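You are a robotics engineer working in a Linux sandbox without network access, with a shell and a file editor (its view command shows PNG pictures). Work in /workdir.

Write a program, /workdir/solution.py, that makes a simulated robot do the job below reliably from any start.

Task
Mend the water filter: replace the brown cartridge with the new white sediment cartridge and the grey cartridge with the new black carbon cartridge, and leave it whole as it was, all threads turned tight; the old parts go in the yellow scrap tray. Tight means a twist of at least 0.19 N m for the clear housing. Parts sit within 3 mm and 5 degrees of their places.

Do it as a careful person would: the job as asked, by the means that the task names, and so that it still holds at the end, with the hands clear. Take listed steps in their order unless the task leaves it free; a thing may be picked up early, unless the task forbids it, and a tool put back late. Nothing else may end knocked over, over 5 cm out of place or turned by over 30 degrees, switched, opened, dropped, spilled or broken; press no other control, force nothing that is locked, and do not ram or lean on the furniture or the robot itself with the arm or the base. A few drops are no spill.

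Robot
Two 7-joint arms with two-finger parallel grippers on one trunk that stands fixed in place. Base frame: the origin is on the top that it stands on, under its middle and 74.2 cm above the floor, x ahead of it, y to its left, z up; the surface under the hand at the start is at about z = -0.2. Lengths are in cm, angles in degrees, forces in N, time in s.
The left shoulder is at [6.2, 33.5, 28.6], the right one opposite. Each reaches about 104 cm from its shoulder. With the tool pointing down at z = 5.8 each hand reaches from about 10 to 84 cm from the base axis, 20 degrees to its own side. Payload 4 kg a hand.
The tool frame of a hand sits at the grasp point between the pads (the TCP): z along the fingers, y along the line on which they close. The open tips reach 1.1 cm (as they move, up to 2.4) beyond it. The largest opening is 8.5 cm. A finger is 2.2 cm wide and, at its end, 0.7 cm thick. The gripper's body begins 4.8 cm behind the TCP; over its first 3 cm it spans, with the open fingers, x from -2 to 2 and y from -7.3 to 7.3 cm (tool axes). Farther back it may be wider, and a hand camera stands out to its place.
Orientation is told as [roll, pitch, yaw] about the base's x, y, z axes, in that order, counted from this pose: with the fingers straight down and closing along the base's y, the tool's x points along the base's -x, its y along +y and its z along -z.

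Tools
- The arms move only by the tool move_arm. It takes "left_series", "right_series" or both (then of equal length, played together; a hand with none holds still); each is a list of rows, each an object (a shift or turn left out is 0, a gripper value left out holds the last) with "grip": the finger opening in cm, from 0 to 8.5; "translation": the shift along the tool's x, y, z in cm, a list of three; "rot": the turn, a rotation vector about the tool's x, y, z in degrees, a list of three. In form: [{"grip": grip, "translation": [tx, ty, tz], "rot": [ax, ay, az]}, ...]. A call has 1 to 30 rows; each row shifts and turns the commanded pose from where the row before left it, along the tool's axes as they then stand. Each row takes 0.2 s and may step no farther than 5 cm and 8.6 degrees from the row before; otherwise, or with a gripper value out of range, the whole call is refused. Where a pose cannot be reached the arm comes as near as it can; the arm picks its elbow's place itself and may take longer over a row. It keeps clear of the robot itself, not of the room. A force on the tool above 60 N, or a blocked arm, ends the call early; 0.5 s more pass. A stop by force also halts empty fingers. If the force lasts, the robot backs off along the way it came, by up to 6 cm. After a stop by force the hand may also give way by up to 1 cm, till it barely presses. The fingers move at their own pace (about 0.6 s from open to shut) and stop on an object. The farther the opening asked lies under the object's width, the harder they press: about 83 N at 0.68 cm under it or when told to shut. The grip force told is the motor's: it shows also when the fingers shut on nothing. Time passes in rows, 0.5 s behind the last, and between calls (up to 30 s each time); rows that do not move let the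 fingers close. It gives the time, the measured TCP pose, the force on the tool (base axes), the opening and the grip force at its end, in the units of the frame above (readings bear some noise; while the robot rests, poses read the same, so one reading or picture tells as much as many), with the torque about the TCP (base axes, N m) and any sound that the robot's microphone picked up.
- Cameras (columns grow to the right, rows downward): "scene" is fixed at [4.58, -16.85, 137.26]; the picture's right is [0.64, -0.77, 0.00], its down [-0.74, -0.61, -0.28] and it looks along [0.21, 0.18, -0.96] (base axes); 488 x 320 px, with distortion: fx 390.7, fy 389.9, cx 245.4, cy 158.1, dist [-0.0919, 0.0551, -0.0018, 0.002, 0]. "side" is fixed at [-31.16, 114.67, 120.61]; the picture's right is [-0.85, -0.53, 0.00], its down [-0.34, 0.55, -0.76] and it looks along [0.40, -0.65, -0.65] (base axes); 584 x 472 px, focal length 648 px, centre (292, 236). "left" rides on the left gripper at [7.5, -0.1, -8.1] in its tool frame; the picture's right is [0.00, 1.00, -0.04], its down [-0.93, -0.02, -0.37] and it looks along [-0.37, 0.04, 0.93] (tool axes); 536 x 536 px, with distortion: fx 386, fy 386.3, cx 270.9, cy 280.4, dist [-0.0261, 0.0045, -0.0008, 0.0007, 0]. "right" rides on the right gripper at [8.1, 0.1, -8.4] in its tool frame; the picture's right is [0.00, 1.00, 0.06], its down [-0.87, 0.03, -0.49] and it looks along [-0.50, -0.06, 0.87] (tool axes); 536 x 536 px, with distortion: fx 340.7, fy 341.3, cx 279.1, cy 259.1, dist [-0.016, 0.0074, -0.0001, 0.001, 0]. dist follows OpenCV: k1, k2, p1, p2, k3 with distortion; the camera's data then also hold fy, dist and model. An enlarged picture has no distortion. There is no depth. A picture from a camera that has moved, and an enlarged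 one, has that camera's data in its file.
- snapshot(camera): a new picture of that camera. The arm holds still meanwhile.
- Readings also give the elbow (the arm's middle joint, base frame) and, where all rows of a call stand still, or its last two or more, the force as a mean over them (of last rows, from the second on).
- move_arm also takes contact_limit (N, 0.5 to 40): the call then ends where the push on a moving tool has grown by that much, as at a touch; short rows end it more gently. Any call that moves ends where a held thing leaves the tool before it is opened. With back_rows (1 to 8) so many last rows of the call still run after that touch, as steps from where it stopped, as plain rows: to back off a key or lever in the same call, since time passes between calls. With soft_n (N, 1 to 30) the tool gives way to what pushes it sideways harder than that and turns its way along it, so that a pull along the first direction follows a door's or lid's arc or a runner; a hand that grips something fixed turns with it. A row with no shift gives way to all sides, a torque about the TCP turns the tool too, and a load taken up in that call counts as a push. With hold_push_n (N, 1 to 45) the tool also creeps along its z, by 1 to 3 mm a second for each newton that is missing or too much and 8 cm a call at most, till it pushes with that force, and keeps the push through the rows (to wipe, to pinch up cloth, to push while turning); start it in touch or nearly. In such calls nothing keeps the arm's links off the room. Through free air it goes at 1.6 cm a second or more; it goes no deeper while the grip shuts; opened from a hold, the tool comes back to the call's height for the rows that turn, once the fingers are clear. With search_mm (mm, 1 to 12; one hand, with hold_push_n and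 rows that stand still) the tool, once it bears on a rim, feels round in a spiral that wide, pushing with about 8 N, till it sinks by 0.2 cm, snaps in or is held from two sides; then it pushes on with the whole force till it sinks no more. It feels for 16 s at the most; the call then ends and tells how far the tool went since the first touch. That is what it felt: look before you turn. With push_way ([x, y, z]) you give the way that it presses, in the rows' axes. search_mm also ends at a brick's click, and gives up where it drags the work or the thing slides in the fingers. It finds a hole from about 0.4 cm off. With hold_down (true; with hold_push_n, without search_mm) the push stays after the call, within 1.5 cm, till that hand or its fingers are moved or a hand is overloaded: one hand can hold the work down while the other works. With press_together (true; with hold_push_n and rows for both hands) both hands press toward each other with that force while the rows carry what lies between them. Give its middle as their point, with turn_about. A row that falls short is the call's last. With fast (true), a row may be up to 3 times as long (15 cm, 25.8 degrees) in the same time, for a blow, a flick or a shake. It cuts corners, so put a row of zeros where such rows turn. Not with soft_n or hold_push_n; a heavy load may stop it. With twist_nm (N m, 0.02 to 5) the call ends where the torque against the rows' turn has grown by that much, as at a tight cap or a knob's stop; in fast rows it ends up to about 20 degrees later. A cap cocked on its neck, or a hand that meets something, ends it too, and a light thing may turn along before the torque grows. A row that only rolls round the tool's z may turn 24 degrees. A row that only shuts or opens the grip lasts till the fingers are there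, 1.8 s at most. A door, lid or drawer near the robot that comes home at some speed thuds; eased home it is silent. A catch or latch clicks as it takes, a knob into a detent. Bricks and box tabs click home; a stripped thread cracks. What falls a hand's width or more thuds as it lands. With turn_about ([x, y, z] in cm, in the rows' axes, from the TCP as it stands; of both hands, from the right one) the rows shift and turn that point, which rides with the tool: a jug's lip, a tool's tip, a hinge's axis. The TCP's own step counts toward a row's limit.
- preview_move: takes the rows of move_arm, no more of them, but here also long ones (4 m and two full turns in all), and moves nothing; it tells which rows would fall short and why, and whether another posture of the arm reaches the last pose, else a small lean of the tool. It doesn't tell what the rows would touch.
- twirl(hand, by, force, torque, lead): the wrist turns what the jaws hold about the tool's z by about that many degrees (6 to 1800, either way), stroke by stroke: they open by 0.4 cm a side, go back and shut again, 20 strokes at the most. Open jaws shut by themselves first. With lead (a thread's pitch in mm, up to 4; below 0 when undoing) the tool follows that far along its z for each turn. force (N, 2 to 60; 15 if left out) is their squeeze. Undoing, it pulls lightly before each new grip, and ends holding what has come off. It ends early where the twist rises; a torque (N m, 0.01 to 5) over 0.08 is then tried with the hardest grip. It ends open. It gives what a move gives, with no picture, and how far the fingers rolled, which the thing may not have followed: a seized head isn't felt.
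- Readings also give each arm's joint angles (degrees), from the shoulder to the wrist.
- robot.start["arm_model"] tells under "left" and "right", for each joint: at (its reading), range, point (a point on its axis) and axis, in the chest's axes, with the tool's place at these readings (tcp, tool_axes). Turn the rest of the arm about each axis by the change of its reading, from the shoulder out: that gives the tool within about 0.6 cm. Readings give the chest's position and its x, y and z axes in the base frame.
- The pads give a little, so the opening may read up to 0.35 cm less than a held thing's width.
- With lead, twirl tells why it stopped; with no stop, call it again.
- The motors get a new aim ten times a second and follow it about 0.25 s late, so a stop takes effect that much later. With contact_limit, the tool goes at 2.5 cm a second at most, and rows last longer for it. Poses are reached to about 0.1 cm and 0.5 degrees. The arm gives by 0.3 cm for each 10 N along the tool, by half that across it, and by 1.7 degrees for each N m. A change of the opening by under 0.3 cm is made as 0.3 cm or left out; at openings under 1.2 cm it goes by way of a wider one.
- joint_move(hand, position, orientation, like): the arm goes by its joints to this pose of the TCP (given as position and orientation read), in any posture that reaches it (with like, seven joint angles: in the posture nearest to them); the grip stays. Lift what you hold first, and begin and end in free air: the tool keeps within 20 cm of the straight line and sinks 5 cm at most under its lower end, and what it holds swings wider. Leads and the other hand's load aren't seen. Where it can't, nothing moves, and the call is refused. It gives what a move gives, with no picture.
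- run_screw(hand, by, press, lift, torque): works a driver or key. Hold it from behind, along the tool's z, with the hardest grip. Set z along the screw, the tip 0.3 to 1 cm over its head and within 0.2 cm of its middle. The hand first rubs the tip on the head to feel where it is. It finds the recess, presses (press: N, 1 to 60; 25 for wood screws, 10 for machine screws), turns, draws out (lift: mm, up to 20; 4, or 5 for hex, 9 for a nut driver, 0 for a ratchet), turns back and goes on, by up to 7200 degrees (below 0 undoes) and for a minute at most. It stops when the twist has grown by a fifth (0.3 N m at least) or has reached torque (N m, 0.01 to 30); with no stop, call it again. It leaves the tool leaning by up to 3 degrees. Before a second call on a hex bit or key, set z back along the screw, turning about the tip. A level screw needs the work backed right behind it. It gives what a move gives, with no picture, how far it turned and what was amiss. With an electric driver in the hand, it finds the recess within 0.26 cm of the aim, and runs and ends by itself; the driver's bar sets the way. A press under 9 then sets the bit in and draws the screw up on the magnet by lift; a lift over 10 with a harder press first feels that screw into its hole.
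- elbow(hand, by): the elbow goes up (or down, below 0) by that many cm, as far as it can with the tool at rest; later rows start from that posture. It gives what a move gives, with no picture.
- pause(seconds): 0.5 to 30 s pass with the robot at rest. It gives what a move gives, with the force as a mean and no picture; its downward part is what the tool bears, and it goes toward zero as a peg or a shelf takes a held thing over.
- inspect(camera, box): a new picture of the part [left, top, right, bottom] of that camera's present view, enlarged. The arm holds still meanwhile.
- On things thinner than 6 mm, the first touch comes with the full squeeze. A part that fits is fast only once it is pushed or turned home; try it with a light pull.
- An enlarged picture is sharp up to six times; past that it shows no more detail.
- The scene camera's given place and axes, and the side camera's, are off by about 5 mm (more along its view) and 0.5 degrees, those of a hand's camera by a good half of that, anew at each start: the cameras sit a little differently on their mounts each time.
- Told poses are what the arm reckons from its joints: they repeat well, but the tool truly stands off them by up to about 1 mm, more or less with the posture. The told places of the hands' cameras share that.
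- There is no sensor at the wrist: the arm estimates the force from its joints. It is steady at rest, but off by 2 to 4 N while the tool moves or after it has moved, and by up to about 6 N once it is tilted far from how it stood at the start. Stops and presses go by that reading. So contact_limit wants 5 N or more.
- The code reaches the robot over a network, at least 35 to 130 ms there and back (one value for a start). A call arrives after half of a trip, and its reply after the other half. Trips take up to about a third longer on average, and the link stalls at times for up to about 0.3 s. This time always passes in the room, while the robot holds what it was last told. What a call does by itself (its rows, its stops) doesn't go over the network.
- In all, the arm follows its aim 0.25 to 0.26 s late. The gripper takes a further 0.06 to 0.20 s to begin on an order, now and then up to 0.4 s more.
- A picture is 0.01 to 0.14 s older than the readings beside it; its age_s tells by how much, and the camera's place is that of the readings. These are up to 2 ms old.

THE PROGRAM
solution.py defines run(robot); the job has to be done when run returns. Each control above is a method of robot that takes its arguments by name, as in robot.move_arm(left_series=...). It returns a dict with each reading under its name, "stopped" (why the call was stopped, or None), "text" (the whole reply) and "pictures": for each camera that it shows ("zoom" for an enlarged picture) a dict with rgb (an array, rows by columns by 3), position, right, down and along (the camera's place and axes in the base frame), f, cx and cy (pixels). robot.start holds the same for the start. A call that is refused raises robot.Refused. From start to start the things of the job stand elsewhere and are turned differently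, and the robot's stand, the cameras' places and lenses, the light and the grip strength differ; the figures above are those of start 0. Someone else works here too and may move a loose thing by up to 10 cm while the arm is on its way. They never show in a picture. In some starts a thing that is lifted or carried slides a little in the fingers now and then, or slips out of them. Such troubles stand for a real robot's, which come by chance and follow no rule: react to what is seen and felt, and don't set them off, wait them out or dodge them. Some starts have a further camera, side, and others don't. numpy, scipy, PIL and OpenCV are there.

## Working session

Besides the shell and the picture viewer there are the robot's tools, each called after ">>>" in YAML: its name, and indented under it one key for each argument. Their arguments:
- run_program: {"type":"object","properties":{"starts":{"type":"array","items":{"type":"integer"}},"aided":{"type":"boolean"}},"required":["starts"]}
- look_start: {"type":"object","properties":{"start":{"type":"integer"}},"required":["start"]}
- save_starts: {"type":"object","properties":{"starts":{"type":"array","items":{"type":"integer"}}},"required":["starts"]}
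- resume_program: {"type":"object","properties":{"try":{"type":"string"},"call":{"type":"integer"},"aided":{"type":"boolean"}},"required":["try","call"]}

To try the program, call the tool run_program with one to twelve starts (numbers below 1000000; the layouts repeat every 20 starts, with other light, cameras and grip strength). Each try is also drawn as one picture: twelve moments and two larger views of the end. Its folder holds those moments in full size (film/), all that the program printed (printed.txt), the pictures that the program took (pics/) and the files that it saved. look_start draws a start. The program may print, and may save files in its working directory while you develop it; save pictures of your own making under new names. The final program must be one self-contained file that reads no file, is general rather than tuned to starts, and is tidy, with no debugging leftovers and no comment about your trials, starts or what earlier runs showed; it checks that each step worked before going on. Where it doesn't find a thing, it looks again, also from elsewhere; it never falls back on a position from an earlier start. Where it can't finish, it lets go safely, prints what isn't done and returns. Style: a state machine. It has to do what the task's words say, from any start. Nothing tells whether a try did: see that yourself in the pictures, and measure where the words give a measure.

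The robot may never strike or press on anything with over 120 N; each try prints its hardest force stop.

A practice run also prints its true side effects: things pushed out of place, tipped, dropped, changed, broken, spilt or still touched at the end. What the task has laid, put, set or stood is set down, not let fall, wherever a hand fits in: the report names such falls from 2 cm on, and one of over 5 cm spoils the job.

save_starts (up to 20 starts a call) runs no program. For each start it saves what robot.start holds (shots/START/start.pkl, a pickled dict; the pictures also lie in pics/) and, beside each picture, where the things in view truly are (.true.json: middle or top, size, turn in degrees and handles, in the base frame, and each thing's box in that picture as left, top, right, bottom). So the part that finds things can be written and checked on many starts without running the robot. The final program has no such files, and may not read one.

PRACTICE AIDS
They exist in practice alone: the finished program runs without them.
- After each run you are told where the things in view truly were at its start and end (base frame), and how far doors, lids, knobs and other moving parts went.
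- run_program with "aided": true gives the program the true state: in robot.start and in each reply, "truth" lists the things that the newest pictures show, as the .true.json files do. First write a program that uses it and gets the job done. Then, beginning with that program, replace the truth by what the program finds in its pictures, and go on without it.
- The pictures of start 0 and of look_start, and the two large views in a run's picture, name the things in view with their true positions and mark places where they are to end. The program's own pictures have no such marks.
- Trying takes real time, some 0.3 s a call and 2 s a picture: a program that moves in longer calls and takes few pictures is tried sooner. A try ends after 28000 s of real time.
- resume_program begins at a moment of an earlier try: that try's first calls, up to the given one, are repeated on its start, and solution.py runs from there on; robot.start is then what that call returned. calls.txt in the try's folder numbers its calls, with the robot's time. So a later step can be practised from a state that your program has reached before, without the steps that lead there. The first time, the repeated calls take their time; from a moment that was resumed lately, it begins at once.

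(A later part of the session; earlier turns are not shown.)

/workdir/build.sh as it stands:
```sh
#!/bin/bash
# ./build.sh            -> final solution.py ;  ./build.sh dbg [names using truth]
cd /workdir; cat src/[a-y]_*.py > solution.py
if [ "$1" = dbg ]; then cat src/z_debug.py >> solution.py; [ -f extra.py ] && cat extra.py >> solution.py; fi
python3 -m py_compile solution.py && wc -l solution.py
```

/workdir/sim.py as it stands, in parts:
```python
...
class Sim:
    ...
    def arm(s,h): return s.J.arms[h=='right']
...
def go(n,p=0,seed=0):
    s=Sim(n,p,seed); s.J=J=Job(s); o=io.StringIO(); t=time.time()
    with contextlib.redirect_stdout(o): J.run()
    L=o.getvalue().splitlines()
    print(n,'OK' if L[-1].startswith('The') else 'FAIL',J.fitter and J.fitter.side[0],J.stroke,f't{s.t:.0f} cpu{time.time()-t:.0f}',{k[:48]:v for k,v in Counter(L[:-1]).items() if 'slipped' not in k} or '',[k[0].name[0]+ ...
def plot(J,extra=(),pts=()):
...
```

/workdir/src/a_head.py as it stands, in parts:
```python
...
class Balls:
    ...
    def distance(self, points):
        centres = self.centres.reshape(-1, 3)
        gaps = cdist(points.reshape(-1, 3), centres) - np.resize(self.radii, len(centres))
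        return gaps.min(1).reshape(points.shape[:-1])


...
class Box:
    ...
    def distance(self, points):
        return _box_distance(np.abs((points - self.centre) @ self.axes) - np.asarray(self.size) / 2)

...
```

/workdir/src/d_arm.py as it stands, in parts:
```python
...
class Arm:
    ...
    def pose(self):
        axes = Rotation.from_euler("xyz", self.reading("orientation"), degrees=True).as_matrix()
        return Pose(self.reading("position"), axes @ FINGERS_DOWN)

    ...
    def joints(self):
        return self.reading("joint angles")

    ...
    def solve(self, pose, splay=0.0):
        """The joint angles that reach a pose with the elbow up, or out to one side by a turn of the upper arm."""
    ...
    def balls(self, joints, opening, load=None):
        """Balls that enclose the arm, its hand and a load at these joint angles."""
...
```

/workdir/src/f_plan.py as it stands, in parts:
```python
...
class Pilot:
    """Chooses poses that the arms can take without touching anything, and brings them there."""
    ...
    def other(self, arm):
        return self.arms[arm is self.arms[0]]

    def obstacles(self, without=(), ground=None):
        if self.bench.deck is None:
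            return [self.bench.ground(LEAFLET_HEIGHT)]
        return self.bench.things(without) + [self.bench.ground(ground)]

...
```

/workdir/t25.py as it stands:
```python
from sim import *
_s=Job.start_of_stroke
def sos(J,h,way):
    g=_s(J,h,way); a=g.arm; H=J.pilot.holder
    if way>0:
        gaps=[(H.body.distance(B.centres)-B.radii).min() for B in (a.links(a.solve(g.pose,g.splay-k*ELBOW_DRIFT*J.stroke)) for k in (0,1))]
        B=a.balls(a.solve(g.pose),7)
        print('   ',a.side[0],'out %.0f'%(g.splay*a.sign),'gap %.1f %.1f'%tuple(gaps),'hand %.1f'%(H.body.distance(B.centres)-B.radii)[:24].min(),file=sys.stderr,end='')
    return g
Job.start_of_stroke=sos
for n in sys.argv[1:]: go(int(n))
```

```bash
cd /workdir && cat src/a_head.py src/d_arm.py
```

```text
"""Mend the water filter: swap both cartridges, scrap the old ones and close the filter again.

Lengths are in cm, angles in degrees and forces in N, in the base frame unless said otherwise.
"""
from collections import Counter
from copy import copy
from dataclasses import dataclass, replace
from enum import Enum, auto
from itertools import combinations, product

import cv2
import numpy as np
from scipy.optimize import least_squares
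from scipy.spatial.distance import cdist
from scipy.spatial.transform import Rotation


@dataclass(frozen=True)
class Kind:
    """A kind of part, with its size at scale 1."""
    name: str
    colour: str
    radius: float
    height: float
    rims: tuple         # its circular edges, as shares of its height and of its radius
    seat_level: float   # height of its foot over the deck when it is in place
    bite: float         # how far the fingertips go down its sides
    reversible: bool    # whether either end may be up


HOUSING = Kind("clear housing", "any", 2.65, 11.7, ((0, 1), (0.11, 1.03), (0.115, 0.9), (1, 0.99)), 0.0, 3.8, False)
CAP = Kind("blue end cap", "blue", 1.46, 1.9, ((0, 1), (0, 0.42), (1, 0.91)), 8.8, 1.55, False)
BROWN = Kind("brown cartridge", "brown", 1.72, 8.8, ((0, 1), (0, 0.41), (1, 1), (1, 0.41)), 0.0, 4.8, True)
GREY = replace(BROWN, name="grey cartridge", colour="any")
WHITE = replace(BROWN, name="white sediment cartridge", colour="white")
BLACK = replace(BROWN, name="black carbon cartridge", colour="black")

# The filter's design at scale 1; its true scale is measured from the spacing of its seats.
SEAT_SPACING = 10.2
BASE_SIZE = np.array([22.4, 10.2, 3.7])
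POST_RADIUS, POST_HEIGHT = 0.6, 10.1
RING_RADIUS, RING_HEIGHT = 2.25, 0.95
SPOUT_CENTRE, SPOUT_SIZE = np.array([12.3, 2.8, 3.9]), np.array([5.8, 1.0, 7.8])
THREAD_PITCH, THREAD_TURN = 0.3, 720.0

TRAY_SIDE, TRAY_HEIGHT, TRAY_FLOOR = 13.6, 2.5, 0.4
LEAFLET_WIDTH, LEAFLET_HEIGHT, LEAFLET_LEAN, LEAFLET_DEPTH = 42.0, 26.5, 13.5, 20.5
BOARD_THICKNESS = 1.0
MAST_FOOT = np.array([-2.0, 0.0, 0.0])

SHOULDER_TORQUE = 3700.0    # N cm
ARM_WEIGHTS = np.array([19.4, 19.3, 11.5])      # lumped at the elbow, the wrist and the fingers
ELBOW_DRIFT = 0.27          # the share of a hand's roll by which the arm splays its elbow meanwhile
WIDE_OPEN = 8.5
SQUEEZE = 1.0               # how far under a part's width the fingers are told to close
CONFIRMED = 0.18            # the likeness from which on a part counts as seen where it is expected
RECOGNISED = 0.3            # and anywhere else
TOUCH = 6.0                 # the force that counts as a touch
BRACE_FORCE = 30.0          # with which one hand holds the filter down while a housing is turned
CAP_FORCE = 44.0            # the most that a cap takes to come off or to go home
TIGHT_TWIST = 0.5           # N m: well over the 0.19 asked, as the reading is coarse

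UP = np.array([0.0, 0.0, 1.0])
ACROSS = np.array([0.0, 1.0, 0.0])
FINGERS_DOWN = np.diag([-1.0, 1.0, -1.0])


class Setback(Exception):
    """A step did not work out; the state machine takes stock and tries again."""


class Refusal(Setback):
    """The robot would not make a move."""


# ---------------------------------------------------------------- geometry

def unit(v):
    return v / np.maximum(np.linalg.norm(v, axis=-1, keepdims=True), 1e-9)


def heading(degrees):
    return np.array([np.cos(np.radians(degrees)), np.sin(np.radians(degrees)), 0.0])


def bearing(v):
    return float(np.degrees(np.arctan2(v[1], v[0])))


def level_distance(a, b):
    return float(np.hypot(a[0] - b[0], a[1] - b[1]))


def at_height(point, z):
    return np.array([point[0], point[1], z])


def turn(axis, degrees):
    """The rotation about an axis by an angle, or a stack of them for an array of angles."""
    return Rotation.from_rotvec(np.multiply.outer(np.radians(degrees), axis)).as_matrix()


def tool_axes(yaw, lean=0.0):
    """Tool axes with the fingers down, then tipped by `lean` about the line that they close on."""
    return turn(UP, yaw) @ FINGERS_DOWN @ turn(ACROSS, lean)


def angle_between(a, b):
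    return float(np.degrees(np.arccos(np.clip(a @ b, -1, 1))))


@dataclass
class Pose:
    """A position and axes, or a stack of them."""
    position: np.ndarray
    axes: np.ndarray

    @staticmethod
    def stack(poses):
        return Pose(np.array([pose.position for pose in poses]), np.array([pose.axes for pose in poses]))

    def __getitem__(self, index):
        return Pose(self.position[index], self.axes[index])

    def shifted(self, shift):
        return Pose(self.position + shift, self.axes)

    def raised(self, height):
        return self.shifted(UP * height)

    def turned(self, rotation, pivot):
        return Pose(pivot + rotation @ (self.position - pivot), rotation @ self.axes)

    def carry(self, points):
        """Points given in this pose's frame, in the base frame."""
        return self.position[..., None, :] + np.asarray(points) @ np.swapaxes(self.axes, -1, -2)


@dataclass
class Balls:
    centres: np.ndarray
    radii: np.ndarray

    def distance(self, points):
        centres = self.centres.reshape(-1, 3)
        gaps = cdist(points.reshape(-1, 3), centres) - np.resize(self.radii, len(centres))
        return gaps.min(1).reshape(points.shape[:-1])


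def _box_distance(excess):
    return np.linalg.norm(np.maximum(excess, 0), axis=-1) + np.minimum(excess.max(axis=-1), 0)


@dataclass
class Box:
    centre: np.ndarray
    axes: np.ndarray
    size: np.ndarray

    def distance(self, points):
        return _box_distance(np.abs((points - self.centre) @ self.axes) - np.asarray(self.size) / 2)

    def outline(self, _eye, grown=0.0):
        """The corners, which enclose its silhouette from anywhere."""
        corners = np.array(list(product((-1, 1), repeat=3))) * (np.asarray(self.size) / 2 + grown)
        return Pose(self.centre, self.axes).carry(corners)

    def contour(self, eye):
        """Points round the silhouette of a level box seen from above, its corners left out."""
        half, eye = np.asarray(self.size) / 2, (eye - self.centre) @ self.axes
        points = []
        for x, y in ((1, 0), (0, 1), (-1, 0), (0, -1)):
            level = -1 if eye[:2] @ (x, y) > half[:2] @ np.abs((x, y)) else 1
            points += [(x - y * run, y + x * run, level) for run in np.linspace(-0.75, 0.75, 14)]
        return Pose(self.centre, self.axes).carry(points * half)


@dataclass
class Cylinder:
    centre: np.ndarray
    axis: np.ndarray
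    radius: float
    height: float

    @property
    def top(self):
        return self.centre + self.axis * self.height / 2

    @property
    def foot(self):
        return self.centre - self.axis * self.height / 2

    @property
    def upright(self):
        return abs(self.axis[2]) > 0.9

    @property
    def rise(self):
        """How far it reaches above, and below, its centre."""
        return abs(self.axis[2]) * self.height / 2 + np.hypot(*self.axis[:2]) * self.radius

    @property
    def core(self):
        """Three points on the axis, about which balls of its radius fill it."""
        span = max(self.height / 2 - self.radius, 0)
        return self.centre[..., None, :] + self.axis[..., None, :] * np.array([[-span], [0], [span]])

    def distance(self, points):
        offset = points - self.centre
        along = offset @ self.axis
        across = np.linalg.norm(offset - along[..., None] * self.axis, axis=-1)
        return _box_distance(np.stack([across - self.radius, np.abs(along) - self.height / 2], -1))

    def out_of(self, pose):
        """This cylinder, given in a pose's frame, in the base frame."""
        return replace(self, centre=pose.position + pose.axes @ self.centre, axis=pose.axes @ self.axis)

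    def into(self, pose):
        return replace(self, centre=(self.centre - pose.position) @ pose.axes, axis=self.axis @ pose.axes)

    def outline(self, eye, grown=0.0, count=12):
        """Points round the silhouette seen from `eye`: foot arc, side, top arc, side.

        Centre and axis may be stacks of many poses.
        """
        radius, half = self.radius + grown, self.height / 2 + grown
        centre, axis = self.centre[..., None, :], self.axis[..., None, :]
        rise = np.sum((eye - centre) * axis, -1, keepdims=True)
        across = eye - centre - rise * axis + 1e-6
        facing = unit(across)
        sideways = np.cross(axis, facing)
        tangent = np.arccos(np.minimum(radius / np.linalg.norm(across, axis=-1, keepdims=True), 0.999))
        run = np.linspace(-1, 1, 2 * count + 1)[1::2, None]

        def point(angle, level):
            return centre + level * axis + radius * (np.cos(angle) * facing + np.sin(angle) * sideways)

        def arc(end):
            far_side = np.pi + end * run * (np.pi - tangent)
            return point(np.where(rise * end > half, far_side, -end * run * tangent), end * half)

        return np.concatenate([arc(-1), point(tangent, run * half), arc(1), point(-tangent, -run * half)], -2)

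    def circle(self, radius, count=24):
        """Points round a circle on the top face."""
        first = unit(np.cross(self.axis, [0.6, 0.8, 0.1]))
        angle = np.linspace(0, 2 * np.pi, count, endpoint=False)[:, None]
        return self.top + radius * (np.cos(angle) * first + np.sin(angle) * np.cross(self.axis, first))


def standing(foot, radius, height):
    return Cylinder(foot + UP * height / 2, UP, radius, height)


# ---------------------------------------------------------------- the arms

class Link:
    """The robot's controls, and its newest readings."""

    def __init__(self, robot):
        self.robot = robot
        self.readings = dict(robot.start)
        self.snapped = False    # whether the last sound of a push fit was that of going home

    def call(self, control, **arguments):
        try:
            reply = getattr(self.robot, control)(**arguments)
        except self.robot.Refused as refusal:
            raise Refusal(f"the robot refused a call ({refusal})") from refusal
        self.readings.update(reply)
        sounds = " ".join(line for line in reply["text"].splitlines() if line.startswith("heard"))
        if "snap" in sounds or "pop" in sounds:
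            self.snapped = sounds.rfind("snap") > sounds.rfind("pop")
        return reply

    def picture(self, camera):
        return self.call("snapshot", camera=camera)["pictures"][camera]


def hand_balls(opening):
    """Rows of (x, y, z, radius) that enclose a hand with a little to spare, in the tool frame."""
    tip, gap = fingertip(opening), opening / 2
    half = [(x, gap + 0.35, tip - back, 0.65) for x in (-0.55, 0.55) for back in (0.6, 1.6)]
    half += [(0, gap + 0.9, tip - 2.9, 1.4), (0, gap + 1.6, tip - 4.5, 1.9),
             (0, 5.3, -6.2, 2.3), (0, 2.2, -6.4, 2.3), (5.5, 2.5, -17, 3.6)]
    middle = [(0, 0, -9.5, 4.4), (0, 0, -14, 4.9), (0, 0, -19, 5.2), (0, 0, -25, 5.6),
              (8, 0, -8.5, 3.3), (5, 0, -11, 3.0)]
    return np.array(half + [(x, -y, z, radius) for x, y, z, radius in half] + middle)


class Arm:
    """One arm: its geometry with the elbow up, its moves, and the part that it holds."""

    def __init__(self, link, side):
        self.link, self.side = link, side
        self.sign = 1 if side == "left" else -1
        model = link.readings["arm_model"][side]
        points = np.array([*model["point"], model["tcp"]]) + link.readings["chest position"]
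        self.shoulder = at_height(points[0], points[1][2])
        self.lengths = np.linalg.norm(np.diff(points[1::2], axis=0), axis=1)
        self.limits = np.array(model["range"]) + np.outer([5, 5, 5, 1.5, 5, 3, 8], [1, -1])
        self.limits[3, 0], self.limits[5, 0] = 25, 12
        self.mount = np.zeros(6)
        self.part = None
        self.load = None

    def reading(self, name):
        return np.array(self.link.readings[f"{self.side}_{name}"], float)

    @property
    def pose(self):
        axes = Rotation.from_euler("xyz", self.reading("orientation"), degrees=True).as_matrix()
        return Pose(self.reading("position"), axes @ FINGERS_DOWN)

    @property
    def joints(self):
        return self.reading("joint angles")

    @property
    def opening(self):
        return float(self.reading("width"))

    @property
    def squeezing(self):
        return self.reading("grip_force") > 6

    @property
    def push(self):
        """The force with which the hand bears down."""
        return self.reading("contact_force")[2]

    @property
    def held(self):
        """The held part's shape in the base frame."""
        return self.load.out_of(self.pose)

    def solve(self, pose, splay=0.0):
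        """The joint angles that reach a pose with the elbow up, or out to one side by a turn of the upper arm."""
        upper, fore, hand = self.lengths
        x, y, z = np.moveaxis(pose.position - hand * pose.axes[..., 2] - self.shoulder, -1, 0)
        bend = np.arccos(np.clip((x * x + y * y + z * z - upper ** 2 - fore ** 2) / (2 * upper * fore), -1, 1))
        ahead, aside, _ = np.multiply.outer(heading(splay), fore * np.sin(bend))
        reach = np.sqrt(np.maximum(x * x + y * y - aside ** 2, 0))
        swing = np.degrees(np.arctan2(y, x) - np.arctan2(aside, reach))
        pitch = np.degrees(np.arctan2(reach, z) - np.arctan2(ahead, upper + fore * np.cos(bend)))
        bend = np.degrees(bend) * (reach > 0)
        forearm = turn(UP, swing) @ turn(ACROSS, pitch) @ turn(UP, splay) @ turn(ACROSS, bend)
        wrist = np.swapaxes(forearm, -1, -2) @ pose.axes
        twist = np.degrees(np.arctan2(wrist[..., 1, 2], wrist[..., 0, 2]))
        nod = np.degrees(np.arccos(np.clip(wrist[..., 2, 2], -1, 1)))
        roll = np.degrees(np.arctan2(-wrist[..., 2, 1], wrist[..., 2, 0]))
        sign = self.sign
        return np.stack([-sign * swing, pitch, np.full_like(pitch, sign * splay), bend, sign * twist, nod, sign * roll], -1)

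    def reaches(self, joints):
        return np.all((joints > self.limits[:, 0]) & (joints < self.limits[:, 1]), -1)

    def chain(self, joints):
        """The elbow, the wrist and the tool's pose at these joint angles."""
        upper, fore, hand = self.lengths
        q, sign = np.moveaxis(joints, -1, 0), self.sign
        axes = turn(UP, -sign * q[0]) @ turn(ACROSS, q[1])
        elbow = self.shoulder + upper * axes[..., 2]
        axes = axes @ turn(UP, sign * q[2]) @ turn(ACROSS, q[3])
        wrist = elbow + fore * axes[..., 2]
        axes = axes @ turn(UP, sign * q[4]) @ turn(ACROSS, q[5]) @ turn(UP, sign * q[6] + 180)
        return elbow, wrist, Pose(wrist + hand * axes[..., 2], axes)

    def strength(self, joints):
        """How hard the hand can pull upward: the shoulder's motor has to bear the arm's own weight as well."""
        elbow, wrist, pose = self.chain(joints)
        ahead = turn(UP, -self.sign * joints[..., 0])[..., :1]
        levers = ((np.stack([elbow, wrist, pose.position], -2) - self.shoulder) @ ahead)[..., 0]
        return (SHOULDER_TORQUE - levers @ ARM_WEIGHTS) / np.maximum(levers[..., 2], 1)

    def links(self, joints):
        """Balls that enclose the forearm, the elbow and the upper arm at these joint angles."""
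        elbow, wrist, _ = self.chain(joints)
        shares = np.linspace(-0.5, 1, 10)
        centres = [elbow + abs(share) * ((wrist if share > 0 else self.shoulder) - elbow) for share in shares]
        return Balls(np.stack(centres, -2), 8.5 - 1.5 * np.abs(shares))

    def balls(self, joints, opening, load=None):
        """Balls that enclose the arm, its hand and a load at these joint angles."""
        pose, links = self.chain(joints)[2], self.links(joints)
        local = hand_balls(opening)
        if load is not None:
            span = max(load.height / 2 - 0.8 * load.radius, 0)
            local = np.vstack([local] + [(*(load.centre + load.axis * along), 1.2 * load.radius)
                                         for along in np.linspace(-span, span, 4)])
        return Balls(np.concatenate([pose.carry(local[:, :3]), links.centres], -2), np.append(local[:, 3], links.radii))

    @property
    def body(self):
        return self.balls(self.joints, self.opening)

    def act(self, control, **arguments):
        """Make a call; returns why it stopped early, if it did."""
        stopped = self.link.call(control, **arguments)["stopped"]
        if self.part and not self.squeezing:
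            self.link.call("pause", seconds=0.5)
            if not self.squeezing:
                part = self.give_up_part(Place.LOST)
                raise Setback(f"the {part.kind.name} slipped out of the fingers")
        return stopped

    def give_up_part(self, place):
        """Note that the held part has left the hand."""
        part = self.part
        part.shape, part.place = self.held, place
        self.part = self.load = None
        return part

    def play(self, rows, **options):
        for first in range(0, len(rows), 30):
            stopped = self.act("move_arm", **{f"{self.side}_series": rows[first:first + 30]}, **options)
            if stopped:
                return stopped
        return None

    def move(self, goal, step=2.0, **options):
        """Go straight to a pose in rows of that length."""
        start = self.pose
        shift = goal.position - start.position
        spin = Rotation.from_matrix(start.axes.T @ goal.axes).as_rotvec(degrees=True)
        count = int(np.ceil(max(np.linalg.norm(shift) / step, np.linalg.norm(spin) / 6, 1)))
        rows = []
        for index in range(count):
            axes = start.axes @ Rotation.from_rotvec(spin * index / count, degrees=True).as_matrix()
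            rows.append({"translation": (shift @ axes / count).tolist(), "rot": (spin / count).tolist()})
        return self.play(rows, **options)

    def glide(self, goal):
        """Go straight to a pose through free air, and correct what is left."""
        for _ in range(3):
            if self.move(goal):
                raise Setback("the hand was stopped on its way")
            probes = [(0, 0, 0), (0, 0, 8)]
            if np.linalg.norm(self.pose.carry(probes) - goal.carry(probes), axis=1).max() < 0.12:
                break

    def swing(self, start, end):
        """Go from one set of joint angles to another, in legs on which the tool keeps near a straight line."""
        poses = self.chain(np.linspace(start, end, 9))[2]
        path = poses.position
        stray = np.linalg.norm(path - np.linspace(path[0], path[-1], 9), axis=1).max()
        if stray < 10 and path[:, 2].min() > path[[0, -1], 2].min() - 2.5:
            angles = Rotation.from_matrix(poses.axes[-1] @ FINGERS_DOWN).as_euler("xyz", degrees=True)
            try:
                if self.act("joint_move", hand=self.side, position=path[-1].tolist(), orientation=angles.tolist(),
                            like=end.tolist()):
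                    raise Setback("the arm was stopped on its way")
                return
            except Refusal:
                if np.abs(end - start).max() < 90:
                    raise
        self.swing(start, (start + end) / 2)
        self.swing((start + end) / 2, end)

    def feel(self, goal, step=0.5):
        """Go slowly toward a pose; returns whether something is in the way.

        The force reading is coarse, so a touch counts only once it is felt a second time.
        """
        while self.move(goal, step, contact_limit=TOUCH):
            onward = unit(goal.position - self.pose.position) * 0.6
            if self.move(self.pose.shifted(onward), 0.1, contact_limit=TOUCH):
                return True
        return False

    def roll(self, degrees, step, lead=0.0, **options):
        """Turn about the tool's z, following a thread of that pitch."""
        count = int(np.ceil(abs(degrees) / step))
        row = {"rot": [0, 0, degrees / count], "translation": [0, 0, lead * degrees / count / 360]}
        return self.play([row] * count, **options)

    def pull(self):
        """Pull the held part up, harder and harder; returns whether it came free."""
        start = self.pose.position[2]
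        for _ in range(16):
            stopped = self.move(self.pose.raised(0.3), 0.16)
            if self.pose.position[2] > start + 1.5 and self.push > -10:
                return True
            if stopped or self.push < -CAP_FORCE - 7:
                break
        for _ in range(16):
            if self.push > -TOUCH or self.move(self.pose.raised(-0.4), 0.16):
                break
        return False

    def press(self, force, rows=8, **options):
        self.play([{}] * rows, hold_push_n=force, **options)

    def grip(self, opening):
        for _ in range(3):
            if not self.play([{"grip": float(np.clip(opening, 0, WIDE_OPEN))}]):
                break
```

```bash
cd /workdir && cat src/g_eyes.py src/e_bench.py
```

```text
# ---------------------------------------------------------------- looking

class Eyes:
    """Takes pictures and keeps the bench's record true to them."""

    def __init__(self, link, bench, pilot):
        self.link, self.bench, self.pilot = link, bench, pilot
        self.sweeps = 0

    def view(self, arm):
        view = View(self.link.picture(arm.side), arm.mount)
        view.hide_fingers(arm.pose, arm.opening)
        view.hide_balls(self.pilot.other(arm).body)
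        if arm.part:
            self.track_load(arm, view)
        return view.without([arm.held], 0.3) if arm.part and arm.part.kind is not HOUSING else view

    def overview(self):
        view = View(self.link.picture("scene"))
        for arm in self.pilot.arms:
            view.hide_balls(arm.body)
        return view

    def sweep(self):
        """Pictures all round from both hands, high over the bench; each sweep is made from elsewhere."""
        ahead, aside, first_yaw = ((34, 17, 20), (42, 21, 35), (37, 19, 50))[self.sweeps % 3]
        self.sweeps += 1
        pilot, views = self.pilot, []
        for arm in sorted(pilot.arms, key=lambda arm: abs(arm.pose.position[1])):
            position = np.array([ahead, aside * arm.sign, 37.0])
            poses = [Pose(position, tool_axes(yaw * arm.sign)) for yaw in range(first_yaw, 360, 90)]
            for pose in poses[::1 if arm.joints[6] > 0 else -1]:
                pilot.travel(arm, pose)
                views.append(self.view(arm))
        return views

    def look_at(self, target, count, arms=None):
        """Pictures of a point from several sides, by whichever of these arms gets at it best."""
        pilot = self.pilot
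        leans = np.repeat([0, 20, -20, 40, -40], 18)
        axes = tool_axes(np.tile(np.arange(0, 360, 20), 5), leans)
        distance = (target[2] - self.bench.ceiling - 4) / axes[:, 2, 2]
        poses = Pose(target - axes[..., 2] * distance[:, None], axes)
        options = []
        for arm in arms or pilot.arms:
            joints = arm.solve(poses)
            obstacles = pilot.obstacles() + [pilot.parked_body(pilot.other(arm))]
            costs = crowding(arm.balls(joints, WIDE_OPEN), obstacles) + BLOCKED * ~arm.reaches(joints) + 0.1 * np.abs(leans)
            options.append((np.sort(costs)[:12].mean() + level_distance(arm.pose.position, target) / 20, arm, joints, costs))
        _, arm, joints, costs = min(options, key=lambda option: option[0])
        pilot.make_room(arm)
        pilot.rise(arm)
        arm.grip(WIDE_OPEN)
        cameras, views = poses.carry([(8, 0, -8)])[:, 0], []
        while len(views) < count and costs.min() < BLOCKED:
            best = int(np.argmin(costs + np.abs(joints - arm.joints).max(1) / 40))
            pilot.travel(arm, poses[best])
            views.append(self.view(arm))
            costs = costs + 2 * np.maximum(13 - np.linalg.norm(cameras - cameras[best], axis=1), 0)
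        if not views:
            raise Setback("no camera can be brought near enough")
        return views

    def approach(self, arm, pose, splay=0.0):
        """Bring the hand to a pose over its work; returns a picture from the way there and one from the pose."""
        pilot = self.pilot
        high = pilot.aloft(arm, pose)
        angles = np.array([-120, -100, -70, -40, 0, 40, 70, 100, 120])
        turned = Pose.stack([high.turned(turn(UP, angle), high.position) for angle in angles])
        joints = arm.solve(turned)
        costs = crowding(arm.balls(joints, arm.opening, arm.load), pilot.obstacles() + [pilot.other(arm).body])
        costs += BLOCKED * (~arm.reaches(joints) | (np.abs(joints[:, 6] - arm.solve(high)[6]) > 170))
        costs += np.abs(np.abs(angles) - 110) / 10 + np.abs(joints[:, 6] - arm.joints[6]) / 100
        pilot.travel(arm, turned[int(np.argmin(costs))])
        first = self.view(arm)
        pilot.travel(arm, high, splay)
        if high.position[2] > pose.position[2] + 0.3 and arm.feel(pose):
            raise Setback("the hand touched something on its way down")
        return [first, self.view(arm)]

    def survey(self):
        """Find the filter, calibrate the hands' cameras on it, and find all else round it."""
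        bench, pilot = self.bench, self.pilot
        bench.deck = None
        bench.fixtures = [standing(MAST_FOOT, 5.5, 40)] + [standing(at_height(arm.shoulder, 0), 6, 33) for arm in pilot.arms]
        views = self.sweep()
        caps = find_seated_caps(views)
        if caps is None:
            raise Setback("the filter is not in sight")
        self.place_filter(caps, views)
        leaflet = find_leaflet(views, bench.table, bench.deck, [arm.shoulder for arm in pilot.arms])
        if leaflet is None and self.sweeps < 3:
            raise Setback("the leaflet is not in sight")
        bench.fixtures += leaflet or []
        near = []
        for arm in pilot.arms:
            near += self.look_at((caps[0].centre + caps[1].centre) / 2, 5, [arm])
        caps, support = fit_seated_caps(near + views, caps, [arm.mount for arm in pilot.arms])
        if support < 0.5:
            raise Setback("the filter is not clearly seen")
        self.place_filter(caps, near + views)
        views.append(self.overview())
        bench.tray = find_tray(views, bench.board, bench.deck.position, 50)
        if bench.tray is None:
            raise Setback("the scrap tray is not in sight")
        for seat in reversed(bench.seats):
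            self.follow_leads(seat.new, views)
        things = [part.shape for part in bench.parts] + bench.filter_shapes() + [bench.tray] + (leaflet or [])[:1]
        spots = find_clear_ground([view.without(things) for view in views + near], bench.deck, bench.board)
        bench.spots = spots[leaflet[1].distance(spots) > LEAFLET_DEPTH - 3] if leaflet else spots

    def place_filter(self, caps, views):
        """Set the filter's pose from its two caps; the browner cartridge tells which end is which."""
        bench = self.bench
        first, second = sorted((cap.centre for cap in caps),
                               key=lambda centre: -colour_share(views, "brown", centre - np.outer(range(3, 8), UP))[0].mean())
        bench.scale = level_distance(first, second) / SEAT_SPACING
        depth = (CAP.seat_level + CAP.height / 2) * bench.scale
        bench.set_deck(Pose((first + second) / 2 - UP * depth, turn(UP, bearing(second - first))))

    def track_filter(self, views):
        """Correct the filter's pose by its blue caps and rings."""
        bench = self.bench
        cartridges = [part.shape for seat in bench.seats for part in (seat.old, seat.new) if part.place is Place.SEATED]
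        caps = [seat.cap.shape for seat in bench.seats if seat.cap.place is Place.SEATED]
        low_views = [view.without(cartridges + caps + [bench.post(seat) for seat in bench.seats]) for view in views]

        def deck(change):
            return Pose(bench.deck.position + at_height(change, 0), turn(UP, change[2]) @ bench.deck.axes)

        def curves(change):
            return [(view, "blue", mark.outline(view.origin))
                    for seat in bench.seats for mark in bench.marks(seat, deck(change))
                    for view in (views if mark.foot[2] > bench.deck.position[2] + 1 else low_views)]

        change, support = fit_curves(curves, [0.5, 0.5, 3])
        if support < 0.45:
            bench.in_doubt = True
            raise Setback("the filter is not where it was")
        bench.set_deck(deck(change))

    def track_tray(self, views):
        bench = self.bench
        views = [view.without([part.shape for part in bench.parts if part.place is Place.SCRAPPED]) for view in views]
        tray = find_tray(views, bench.board, bench.tray.centre, 15)
        if tray is None:
            bench.in_doubt = True
            raise Setback("the scrap tray is not where it was")
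        bench.tray = tray

    def relocate(self):
        """Find the filter and the tray anew, near where they were."""
        bench = self.bench
        views = self.look_at(bench.deck.position + UP * 3, 4)
        marks = [bench.marks(seat)[0] for seat in bench.seats]
        found = [best_poses(views, "blue", mark.radius, mark.height, grid(mark.centre, 16, 0.3), 4) for mark in marks]
        pair = pair_up((a, b) for a, b in product(*found) if (b[1].centre - a[1].centre) @ bench.deck.axes[:, 0] > 0)
        if pair:
            first, second = (at_height(mark.centre, bench.deck.position[2]) for mark in pair)
            bench.set_deck(Pose((first + second) / 2, turn(UP, bearing(second - first))))
        self.track_filter(views)
        self.track_tray(self.look_at(bench.tray.centre, 3))
        bench.in_doubt = False

    def track(self, part, views):
        """Correct the pose of a part that lies about; it may have been moved, even between two pictures."""
        _, shape = refine_level(views, part.kind, part.shape)
        stack = replace(shape, centre=shape.centre[None], axis=shape.axis[None])
        witnesses = views if part.place is Place.SCRAPPED else views[-1:]
        if likeness(witnesses, replace(part.kind, colour="any"), stack, 0.06, 24)[0] > CONFIRMED:
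            part.shape = shape
        else:
            part.place = Place.LOST
            raise Setback(f"the {part.kind.name} is not where it was")

    def track_load(self, arm, view):
        """See how the held part sits in the fingers by now: it may have slid down, or swung as well."""
        kind, held, pose = replace(arm.part.kind, colour="any"), arm.held, arm.pose
        pads = pose.position + pose.axes[:, 2] * (fingertip(arm.opening) - min(kind.bite / 2, 1.5))
        slides, swings = np.array(list(product(np.arange(-1, kind.bite, 0.05), (0, *range(4, 33, 2), *range(-32, -3, 2))))).T
        turns = turn(pose.axes[:, 1], swings)
        centres = pads + np.einsum("nij,nj->ni", turns, held.centre - np.outer(slides, UP) - pads)
        scores = likeness([view], kind, replace(held, centre=centres, axis=turns @ held.axis), 0.06, 24)
        best = int(np.argmax(scores - 0.02 * np.abs(slides) - 0.1 * (swings != 0)))
        if scores[best] > 0.15:
            arm.load = replace(held, centre=centres[best], axis=turns[best] @ held.axis).into(pose)

    def likeliest(self, part, views, around, reach, ruled_out=()):
        """The likeliest pose of a part near a point, on the table, the board or the filter, and its likeness."""
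        bench = self.bench
        points = grid(at_height(around, 0), reach, 0.6)
        ground = np.concatenate([points + UP * bench.table, points + UP * bench.board])
        on_deck = points + UP * bench.deck.position[2]
        on_deck = on_deck[bench.filter_shapes()[0].distance(on_deck) < 3]
        ground = np.concatenate([ground, on_deck, on_deck - UP * 1.2, on_deck - UP * 2.4])
        taken = [*bench.things([part]), *ruled_out, bench.ground(bench.table)]
        return find_part(views, part.kind, bench.upright(part.kind, around), ground, taken)

    def pick_out(self, part, views, around, reach):
        """Whether the pictures show the part lying about near a point; if so, that is noted."""
        score, shape = self.likeliest(part, views, around, reach)
        if score > RECOGNISED:
            part.shape, part.place = shape, Place.LOOSE
        return score > RECOGNISED

    def on_seat(self, part, views):
        """The part's shape if the pictures show it on or just over its seat, or None."""
        score, shape = refine(views, part.kind, self.bench.home(part), np.diag([0.1, 0.1, 0.7]), [])
        return shape if score > CONFIRMED else None

    def search(self, part):
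        """Look for a part where it was last, and then all over the bench."""
        bench, seat = self.bench, part.seat
        if part.shape is not None:
            last = part.shape.centre
            views = self.look_at(at_height(last, bench.board + 3), 4)
            shape = self.on_seat(part, views) if level_distance(last, bench.socket(seat)) < 3 else None
            if shape:
                to_fit = part is seat.new or (part is seat.cap and seat.new.place is Place.SEATED)
                part.shape, part.place = shape, Place.LOOSE if to_fit else Place.SEATED
            if shape or self.pick_out(part, views, last, 22):
                return
        self.follow_leads(part, self.sweep() + [self.overview()])

    def follow_leads(self, part, views):
        """Look closely at what resembles a part in pictures of the whole bench, until the part is found."""
        ruled_out = []
        for _ in range(3):
            _, lead = self.likeliest(part, views, self.bench.deck.position, 50, ruled_out)
            if lead is None:
                break
            if self.pick_out(part, self.look_at(lead.centre, 3), lead.centre, 12):
                return
            ruled_out.append(lead)
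        raise Setback(f"the {part.kind.name} is not in sight")

    def check_result(self):
        """See that both housings are right down and that the old cartridges are in the tray."""
        bench = self.bench
        views = self.look_at(bench.tray.centre + UP * 3, 3)
        self.track_tray(views)
        for seat in bench.seats:
            self.track(seat.old, views)
            seat.old.place = Place.SCRAPPED if bench.in_tray(seat.old) else Place.LOOSE
        views = self.look_at(bench.deck.position + UP * 6, 3)
        self.track_filter(views)
        for seat in bench.seats:
            shape = self.on_seat(seat.housing, views)
            if shape and shape.foot[2] > bench.deck.position[2] + 0.4:
                seat.tight = False


# ---------------------------------------------------------------- what is where

class Place(Enum):
    LOST = auto()
    LOOSE = auto()
    HELD = auto()
    SEATED = auto()
    SCRAPPED = auto()


@dataclass(eq=False)
class Part:
    kind: Kind
    seat: "Seat"
    place: Place
    shape: Cylinder = None


class Seat:
    """One of the filter's two seats, with the parts that belong to it."""

    def __init__(self, side, old, new):
        self.side = side
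        self.housing, self.cap, self.old = (Part(kind, self, Place.SEATED) for kind in (HOUSING, CAP, old))
        self.new = Part(new, self, Place.LOST)
        self.parts = [self.housing, self.cap, self.old, self.new]
        self.turned = 0.0       # how far the housing has been screwed on since it was last off
        self.pulls = 0          # how often the cap has been pulled at
        self.snapped = self.tight = self.crooked = False


class Bench:
    """All that is known of the things on the bench."""

    def __init__(self):
        self.seats = [Seat(-1, BROWN, WHITE), Seat(1, GREY, BLACK)]
        self.parts = [part for seat in self.seats for part in seat.parts]
        self.deck = None        # pose of the base's top between the seats, with x toward the spout
        self.scale = 1.0
        self.in_doubt = False   # whether the filter or the tray has left its place
        self.tray = None
        self.fixtures = []
        self.spots = None       # points of the board and the table with clear, flat ground round them

    @property
    def board(self):
        return self.deck.position[2] - BASE_SIZE[2] * self.scale

    @property
    def table(self):
        return self.board - BOARD_THICKNESS

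    @property
    def ceiling(self):
        """The height over which things are carried."""
        return self.deck.position[2] + HOUSING.height * self.scale + 3.5

    def socket(self, seat, deck=None):
        deck = deck or self.deck
        return deck.position + deck.axes[:, 0] * seat.side * SEAT_SPACING / 2 * self.scale

    def ring(self, seat, deck=None):
        return standing(self.socket(seat, deck), RING_RADIUS * self.scale, RING_HEIGHT * self.scale)

    def post(self, seat):
        return standing(self.socket(seat), POST_RADIUS * self.scale, POST_HEIGHT * self.scale)

    def upright(self, kind, foot):
        return standing(foot, kind.radius * self.scale, kind.height * self.scale)

    def home(self, part, deck=None):
        """A part's shape when it is in its place on the filter."""
        return self.upright(part.kind, self.socket(part.seat, deck) + UP * part.kind.seat_level * self.scale)

    def marks(self, seat, deck=None):
        """The blue things that show at a seat: its cap, and its ring unless the housing covers it."""
        return ([self.home(seat.cap, deck)] * (seat.cap.place is Place.SEATED)
                + [self.ring(seat, deck)] * (seat.housing.place is not Place.SEATED))

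    def in_tray(self, part):
        offset = (part.shape.centre - self.tray.centre) @ self.tray.axes
        return bool(np.all(np.abs(offset[:2]) < self.tray.size[:2] / 2 - 1))

    def set_deck(self, deck):
        self.deck = deck
        for part in self.parts:
            if part.place is Place.SEATED:
                part.shape = self.home(part)

    def filter_shapes(self):
        deck, scale = self.deck, self.scale
        return [Box(deck.position - UP * BASE_SIZE[2] * scale / 2, deck.axes, BASE_SIZE * scale),
                Box(deck.position + deck.axes @ SPOUT_CENTRE * scale, deck.axes, SPOUT_SIZE * scale)]

    def tray_walls(self):
        if self.tray is None:
            return []
        tray = self.tray
        return [Box(tray.centre + tray.axes[:, index] * side * (tray.size[index] / 2 - 0.3), tray.axes,
                    np.where(np.arange(3) == index, 0.6, tray.size)) for index in (0, 1) for side in (-1, 1)]

    def things(self, without=()):
        """The shapes of all that stands on the bench, but for the given parts."""
        parts = [part.shape for part in self.parts if part.place not in (Place.LOST, Place.HELD) and part not in without]
        posts = [self.post(seat) for seat in self.seats if not set(seat.parts) <= set(without)]
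        return parts + posts + self.filter_shapes() + self.tray_walls() + self.fixtures

    def ground(self, level=None):
        return Box(UP * ((self.board if level is None else level) - 50.4), np.eye(3), (999, 999, 100))
```

```bash
cd /workdir && cat sim.py && ./build.sh && export OMP_NUM_THREADS=1 && time python3 t25.py 5 2>&1 | cut -c1-900 | tail -20
```

```text
# offline run of the state machine with a fake robot: python3 sim.py DROP_PROB starts...
from rd import *
import io,contextlib
def truth(n):
    T=[]
    for f in glob.glob(f'/workdir/shots/{n}/**/*.true.json',recursive=True):
        t=json.load(open(f)); T+=t['things'] if isinstance(t,dict) else t
    return T
class Sim:
    Refused=KeyError
    def __init__(s,n,p,seed=0):
        s.start=pickle.load(open(f'/workdir/shots/{n}/start.pkl','rb')); s.T=truth(n)+truth((n+20)%40); s.r={k:v for k,v in s.start.items() if k.startswith(('left_','right_'))}; s.t=0; s.rolled=Counter(); s.n=n; s.p=p; s.rng=np.random.default_rng(n+100*seed); s.drops=[]; s.true={}
    def arm(s,h): return s.J.arms[h=='right']
    def put(s,h,pose):
        s.r[h+'_position']=pose.position; s.r[h+'_orientation']=Rotation.from_matrix(pose.axes@FINGERS_DOWN).as_euler('xyz',degrees=True); s.r[h+'_joint angles']=s.arm(h).solve(pose)
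    def out(s,stopped=None): return dict(s.r,stopped=stopped,text='heard: snap')
    def pause(s,seconds): return s.out()
    def level(s,p):
        return s.J.bench.board if s.boardbox.distance(p)<0 else s.J.bench.table
    def joint_move(s,hand,position,orientation,like):
        a=s.arm(hand); b=s.J.bench; s.t+=1+np.abs(like-a.joints).max()/20
        if a.part and s.r[hand+'_grip_force']>6 and s.rng.random()<s.p and len(s.drops)<2:
            for k in range(999):
                ax=heading(s.rng.uniform(0,360)) if s.rng.random()<(.4 if a.part.kind is CAP else .9) else UP*(1 if a.part.kind is not CAP else s.rng.choice([1,-1]))
                sh=replace(a.held,axis=ax); c=a.held.centre+s.rng.normal(size=3)*(3+k/10); sh.centre=at_height(c,s.level(c)+sh.rise+.4*(b.tray.distance(at_height(c,b.board+1))<0))
                sp=max(sh.height/2-sh.radius,0)
                if c[0]>15 and min(t.distance(sh.centre+np.outer([-sp,0,sp],ax)).min() for t in b.things([a.part]))>sh.radius: break
            s.true[a.part]=sh; s.drops.append((a.part.kind.name,sh.centre.round(),ax.round(1))); s.r[hand+'_grip_force']=0; return s.out('left the tool')
        s.put(hand,a.chain(np.array(like))[2]); s.r[hand+'_contact_force']=[0,0,0]; return s.out()
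    def move_arm(s,left_series=None,right_series=None,**k):
        h='left' if left_series else 'right'; a=s.arm(h); b=s.J.bench; pose=a.pose; s.t+=.7; s.r[h+'_contact_force']=[0,0,0]
        if k.get('hold_down'):
            s.r[h+'_contact_force']=[0,0,30]; pose=pose.raised(-1.2); s.put(h,pose.turned(turn(unit(np.cross(pose.axes[:,2],UP)),s.rng.uniform(2,6)),pose.position)); return s.out()
        if 'push_way' in k and 'translation' in (left_series or right_series)[0]:
            d=pose.axes@np.sum([r['translation'] for r in left_series or right_series],0); q=s.J.part; sh=q.shape; al=sh.axis*(d@sh.axis)
            s.true[q]=replace(sh,centre=sh.centre+(d if sh.upright else al+(d-al)/2))
        for row in left_series or right_series:
            s.t+=.2
            if 'grip' in row:
                near=[p for p in b.parts if p.shape is not None and p.place is not Place.LOST and p.shape.distance(pose.carry([(0,0,1.5)]))[0]<.6 and 2*p.shape.radius>row['grip']>0]
                s.r[h+'_width']=2*near[0].shape.radius if near else row['grip']; s.r[h+'_grip_force']=80*bool(near)
            new=Pose(pose.position+pose.axes@row.get('translation',[0,0,0]),pose.axes@Rotation.from_rotvec(row.get('rot',[0,0,0]),degrees=True).as_matrix())
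            if 'twist_nm' in k and a.part:
                if s.rolled[a.part]+row['rot'][2]>0: s.put(h,pose); return s.out('torque')
                s.rolled[a.part]=max(s.rolled[a.part]+row['rot'][2],-790)
            if 'contact_limit' in k and a.part and new.position[2]<pose.position[2]:
                l=a.load.out_of(new); hm=b.home(a.part)
                z=hm.foot[2]+.65*(a.part.kind is HOUSING) if level_distance(hm.centre,l.centre)<.5 else b.board+.4 if b.tray.distance(at_height(l.centre,b.board+1))<0 else s.level(l.centre)
                if l.centre[2]-l.rise<z: s.put(h,pose); return s.out('force')
            pose=new
        s.put(h,pose); return s.out()
def survey(E):
    s=E.link.robot; b,P=E.bench,E.pilot; T=lambda n:tt(s.T,n)
    p,q=(np.array(T(n)[0]['centre']) for n in('brown cartridge','grey cartridge'))
    b.deck=None; b.fixtures=[standing(MAST_FOOT,5.5,40)]+[standing(at_height(a.shoulder,0),6,33) for a in P.arms]; E.sweep()
    b.scale=level_distance(p,q)/10.2; b.set_deck(Pose((p+q)/2-UP*4.4*b.scale,turn(UP,bearing(q-p))))
    t=T('water filter leaflet')[0]; A=turn(UP,t['yaw']+90); foot=at_height(t['centre'],b.table)-A[:,0]*9.65; sh=A@turn(ACROSS,27)
    wall=max(LEAFLET_DEPTH,*((a.shoulder-foot)@A[:,0]+9.5 for a in P.arms))
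    b.fixtures+=[Box(foot+A@[6.75,0,13.25]+sh[:,0],sh,(3,43,31)),Box(foot+A[:,0]*(wall+20),A,(40,300,300))]
    for a in P.arms: E.look_at(b.deck.position+UP*10,5,[a])
    t=T('yellow scrap tray')[0]; b.tray=Box(np.array(t['centre']),turn(UP,t['yaw']),np.array(t['size']))
    for x in b.seats:
        x.new.shape=tshape(dict(truth=s.T),x.new.kind,np.array(T(x.new.kind.name)[0]['centre']),b.scale); x.new.place=Place.LOOSE; E.look_at(x.new.shape.centre,3)
    t=(T('grey board') or [dict(centre=[29.6,-11.8,0.1],yaw=-93,size=[68,27])])[0]; s.boardbox=Box(at_height(t['centre'],b.board),turn(UP,t['yaw']),(t['size'][0],t['size'][1],99)); g=grid(at_height(b.deck.position,b.board),50,1.0); d=s.boardbox.distance(g)
    g[d>0,2]-=1; ok=((d<-4.5)|((d>4.5)&((g-t['centre'])@A[:,0]>-35)&((g-t['centre'])@A[:,1]<47)))&(g[:,0]>15)&(b.fixtures[-1].distance(g)>LEAFLET_DEPTH-3)
    b.spots=g[ok&(np.min([x.distance(g+UP) for x in b.things()+[b.tray]],0)>5.5)]
Eyes.survey=survey
for n in('view','overview','track','track_filter','track_tray'): setattr(Eyes,n,lambda *a:None)
def track(E,part,views):
    s=E.link.robot; b=E.bench
    if s.p<0 and s.rng.random()<-s.p and len(s.drops)<3:
        for k in range(999):
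            c=part.shape.centre+heading(s.rng.uniform(0,360))*s.rng.uniform(4,10); sh=replace(part.shape,centre=at_height(c,s.level(c)+part.shape.rise))
            if min(t.distance(sh.core).min() for t in b.things([part])+[b.tray])>sh.radius+.5: break
        s.true[part]=sh; s.drops.append((part.kind.name,sh.centre.round())); part.place=Place.LOST; raise Setback('slipped')
Eyes.track=track
def search(E,part):
    E.look_at(at_height(part.shape.centre,E.bench.board+3),4); part.shape=E.link.robot.true[part]; part.place=Place.LOOSE
Eyes.search=search
Eyes.check_result=lambda E:(E.look_at(E.bench.tray.centre+UP*3,3),E.look_at(E.bench.deck.position+UP*6,3))
def go(n,p=0,seed=0):
    s=Sim(n,p,seed); s.J=J=Job(s); o=io.StringIO(); t=time.time()
    with contextlib.redirect_stdout(o): J.run()
    L=o.getvalue().splitlines()
    print(n,'OK' if L[-1].startswith('The') else 'FAIL',J.fitter and J.fitter.side[0],J.stroke,f't{s.t:.0f} cpu{time.time()-t:.0f}',{k[:48]:v for k,v in Counter(L[:-1]).items() if 'slipped' not in k} or '',[k[0].name[0]+k[1].kind.name[:3]+str(v) for k,v in J.tries.items() if k[0] in(State.STAND,State.FREE)] or '',str(s.drops).replace('array','').replace('  ',' ') if s.drops and len(L)>1 else '',flush=True); return J
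def plot(J,extra=(),pts=()):
    I=np.full((536,536,3),255,np.uint8); b=J.bench; k=4.6; f=lambda p:(np.stack([268-np.array(p)[...,1]*k,480-np.array(p)[...,0]*k],-1)).astype(np.int32)
    for p in b.spots: cv2.circle(I,f(p).tolist(),1,(150,220,150),-1)
    for s in b.things():
        if isinstance(s,Box): cv2.polylines(I,[cv2.convexHull(f(s.outline(0)))],True,(0,0,0))
        else: cv2.polylines(I,[f(s.outline(s.centre+UP*999+.1))],True,(0,0,255))
    for B in [J.brace_room,*extra]:
        for c,r in zip(B.centres,B.radii): cv2.circle(I,f(c).tolist(),int(r*k),(255,int(np.clip(c[2]*4,0,230)),0),1)
    for p in pts: cv2.circle(I,f(p).tolist(),3,(255,0,255),-1)
    return I
if __name__=='__main__':
    for n in sys.argv[2:]: go(int(n)%40,float(sys.argv[1]),int(n)//40)
2132 solution.py
5 FAIL r 144.0 t962 cpu35 {'FIT: there is no clear way for the arm': 1, 'RECOVER: there is no clear way for the arm': 24}  
real	0m35.918s
user	0m35.089s
sys	0m0.145s
```

```bash
cd /workdir && cat > t29.py <<'EOF'
from sim import *
import traceback
_t=Pilot.travel
n=[0]
def tr(P,arm,goal,splay=0.0):
    try: return _t(P,arm,goal,splay)
    except Setback as e:
        if 'no clear' in str(e) and n[0]<2:
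            n[0]+=1
            st=[f.name for f in traceback.extract_stack()][3:]
            obs=P.obstacles()+[P.other(arm).body]
            def gaps(j):
                B=arm.balls(j,arm.opening,arm.load); g=np.array([o.distance(B.centres)-B.radii for o in obs]); i=np.unravel_index(g.argmin(),g.shape); return round(g.min(),1),i,len(obs),g.shape[1]
            print(st,arm.side,'holder',P.holder and P.holder.side,'from',arm.pose.position.round(),arm.joints.round(),gaps(arm.joints),'to',goal.position.round(),arm.solve(goal,splay).round(),gaps(arm.solve(goal,splay)),'other',P.other(arm).pose.position.round(),P.other(arm).joints.round(),file=sys.stderr)
            cv2.imwrite(f'/workdir/view/nw{n[0]}.png',plot(arm.link.robot.J,[arm.body]))
        raise
Pilot.travel=tr
go(int(sys.argv[1]),float(sys.argv[2]) if len(sys.argv)>2 else 0,int(sys.argv[3]) if len(sys.argv)>3 else 0)
EOF
export OMP_NUM_THREADS=1; python3 t29.py 5 2>&1 | cut -c1-900
```

```text
['step', 'fit', 'lower_onto_seat', 'start_of_stroke', 'hold_filter', 'tr'] left holder None from [28. -0. 25.] [ 68.   7.   0. 115.  20.  46. 120.] (np.float64(7.4), (np.int64(0), np.int64(2)), 22, 34) to [29. -3. 23.] [ 84.  40.   0.  85.  38.  91. 111.] (np.float64(-0.2), (np.int64(21), np.int64(33)), 22, 34) other [ 20. -53.  37.] [-55. -10.  -0. 104.  -0.  86.  -0.]
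Traceback (most recent call last):
  File "/workdir/t29.py", line 6, in tr
    try: return _t(P,arm,goal,splay)
                ~~^^^^^^^^^^^^^^^^^^
  File "/workdir/src/f_plan.py", line 324, in travel
    raise Setback("there is no clear way for the arm")
dev.Setback: there is no clear way for the arm

During handling of the above exception, another exception occurred:

Traceback (most recent call last):
  File "/workdir/t29.py", line 18, in <module>
    go(int(sys.argv[1]),float(sys.argv[2]) if len(sys.argv)>2 else 0,int(sys.argv[3]) if len(sys.argv)>3 else 0)
    ~~^^^^^^^^^^^^^^^^^^^^^^^^^^^^^^^^^^^^^^^^^^^^^^^^^^^^^^^^^^^^^^^^^^^^^^^^^^^^^^^^^^^^^^^^^^^^^^^^^^^^^^^^^^
  File "/workdir/sim.py", line 83, in go
    with contextlib.redirect_stdout(o): J.run()
                                        ~~~~~^^
  File "/workdir/src/h_job.py", line 45, in run
    state = self.step(state)
  File "/workdir/src/h_job.py", line 54, in step
    return getattr(self, state.name.lower())() or State.DECIDE
           ~~~~~~~~~~~~~~~~~~~~~~~~~~~~~~~~~^^
  File "/workdir/src/h_job.py", line 212, in fit
    self.lower_onto_seat(arm, part)
    ~~~~~~~~~~~~~~~~~~~~^^^^^^^^^^^
  File "/workdir/src/h_job.py", line 437, in lower_onto_seat
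    grasp = self.start_of_stroke(part, 1)
  File "/workdir/src/h_job.py", line 341, in start_of_stroke
    self.hold_filter(self.pilot.other(self.fitter), housing, BRACE_FORCE)
    ~~~~~~~~~~~~~~~~^^^^^^^^^^^^^^^^^^^^^^^^^^^^^^^^^^^^^^^^^^^^^^^^^^^^^
  File "/workdir/src/h_job.py", line 332, in hold_filter
    pilot.travel(arm, pilot.aloft(arm, pose))
    ~~~~~~~~~~~~^^^^^^^^^^^^^^^^^^^^^^^^^^^^^
  File "/workdir/t29.py", line 15, in tr
    cv2.imwrite(f'/workdir/view/nw{n[0]}.png',plot(arm.link.robot.J,[arm.body]))
                                              ~~~~^^^^^^^^^^^^^^^^^^^^^^^^^^^^^
  File "/workdir/sim.py", line 93, in plot
    for c,r in zip(B.centres,B.radii): cv2.circle(I,f(c).tolist(),int(r*k),(255,int(np.clip(c[2]*4,0,230)),0),1)
                                                                                ~~~^^^^^^^^^^^^^^^^^^^^^^^
TypeError: only length-1 arrays can be converted to Python scalars
```

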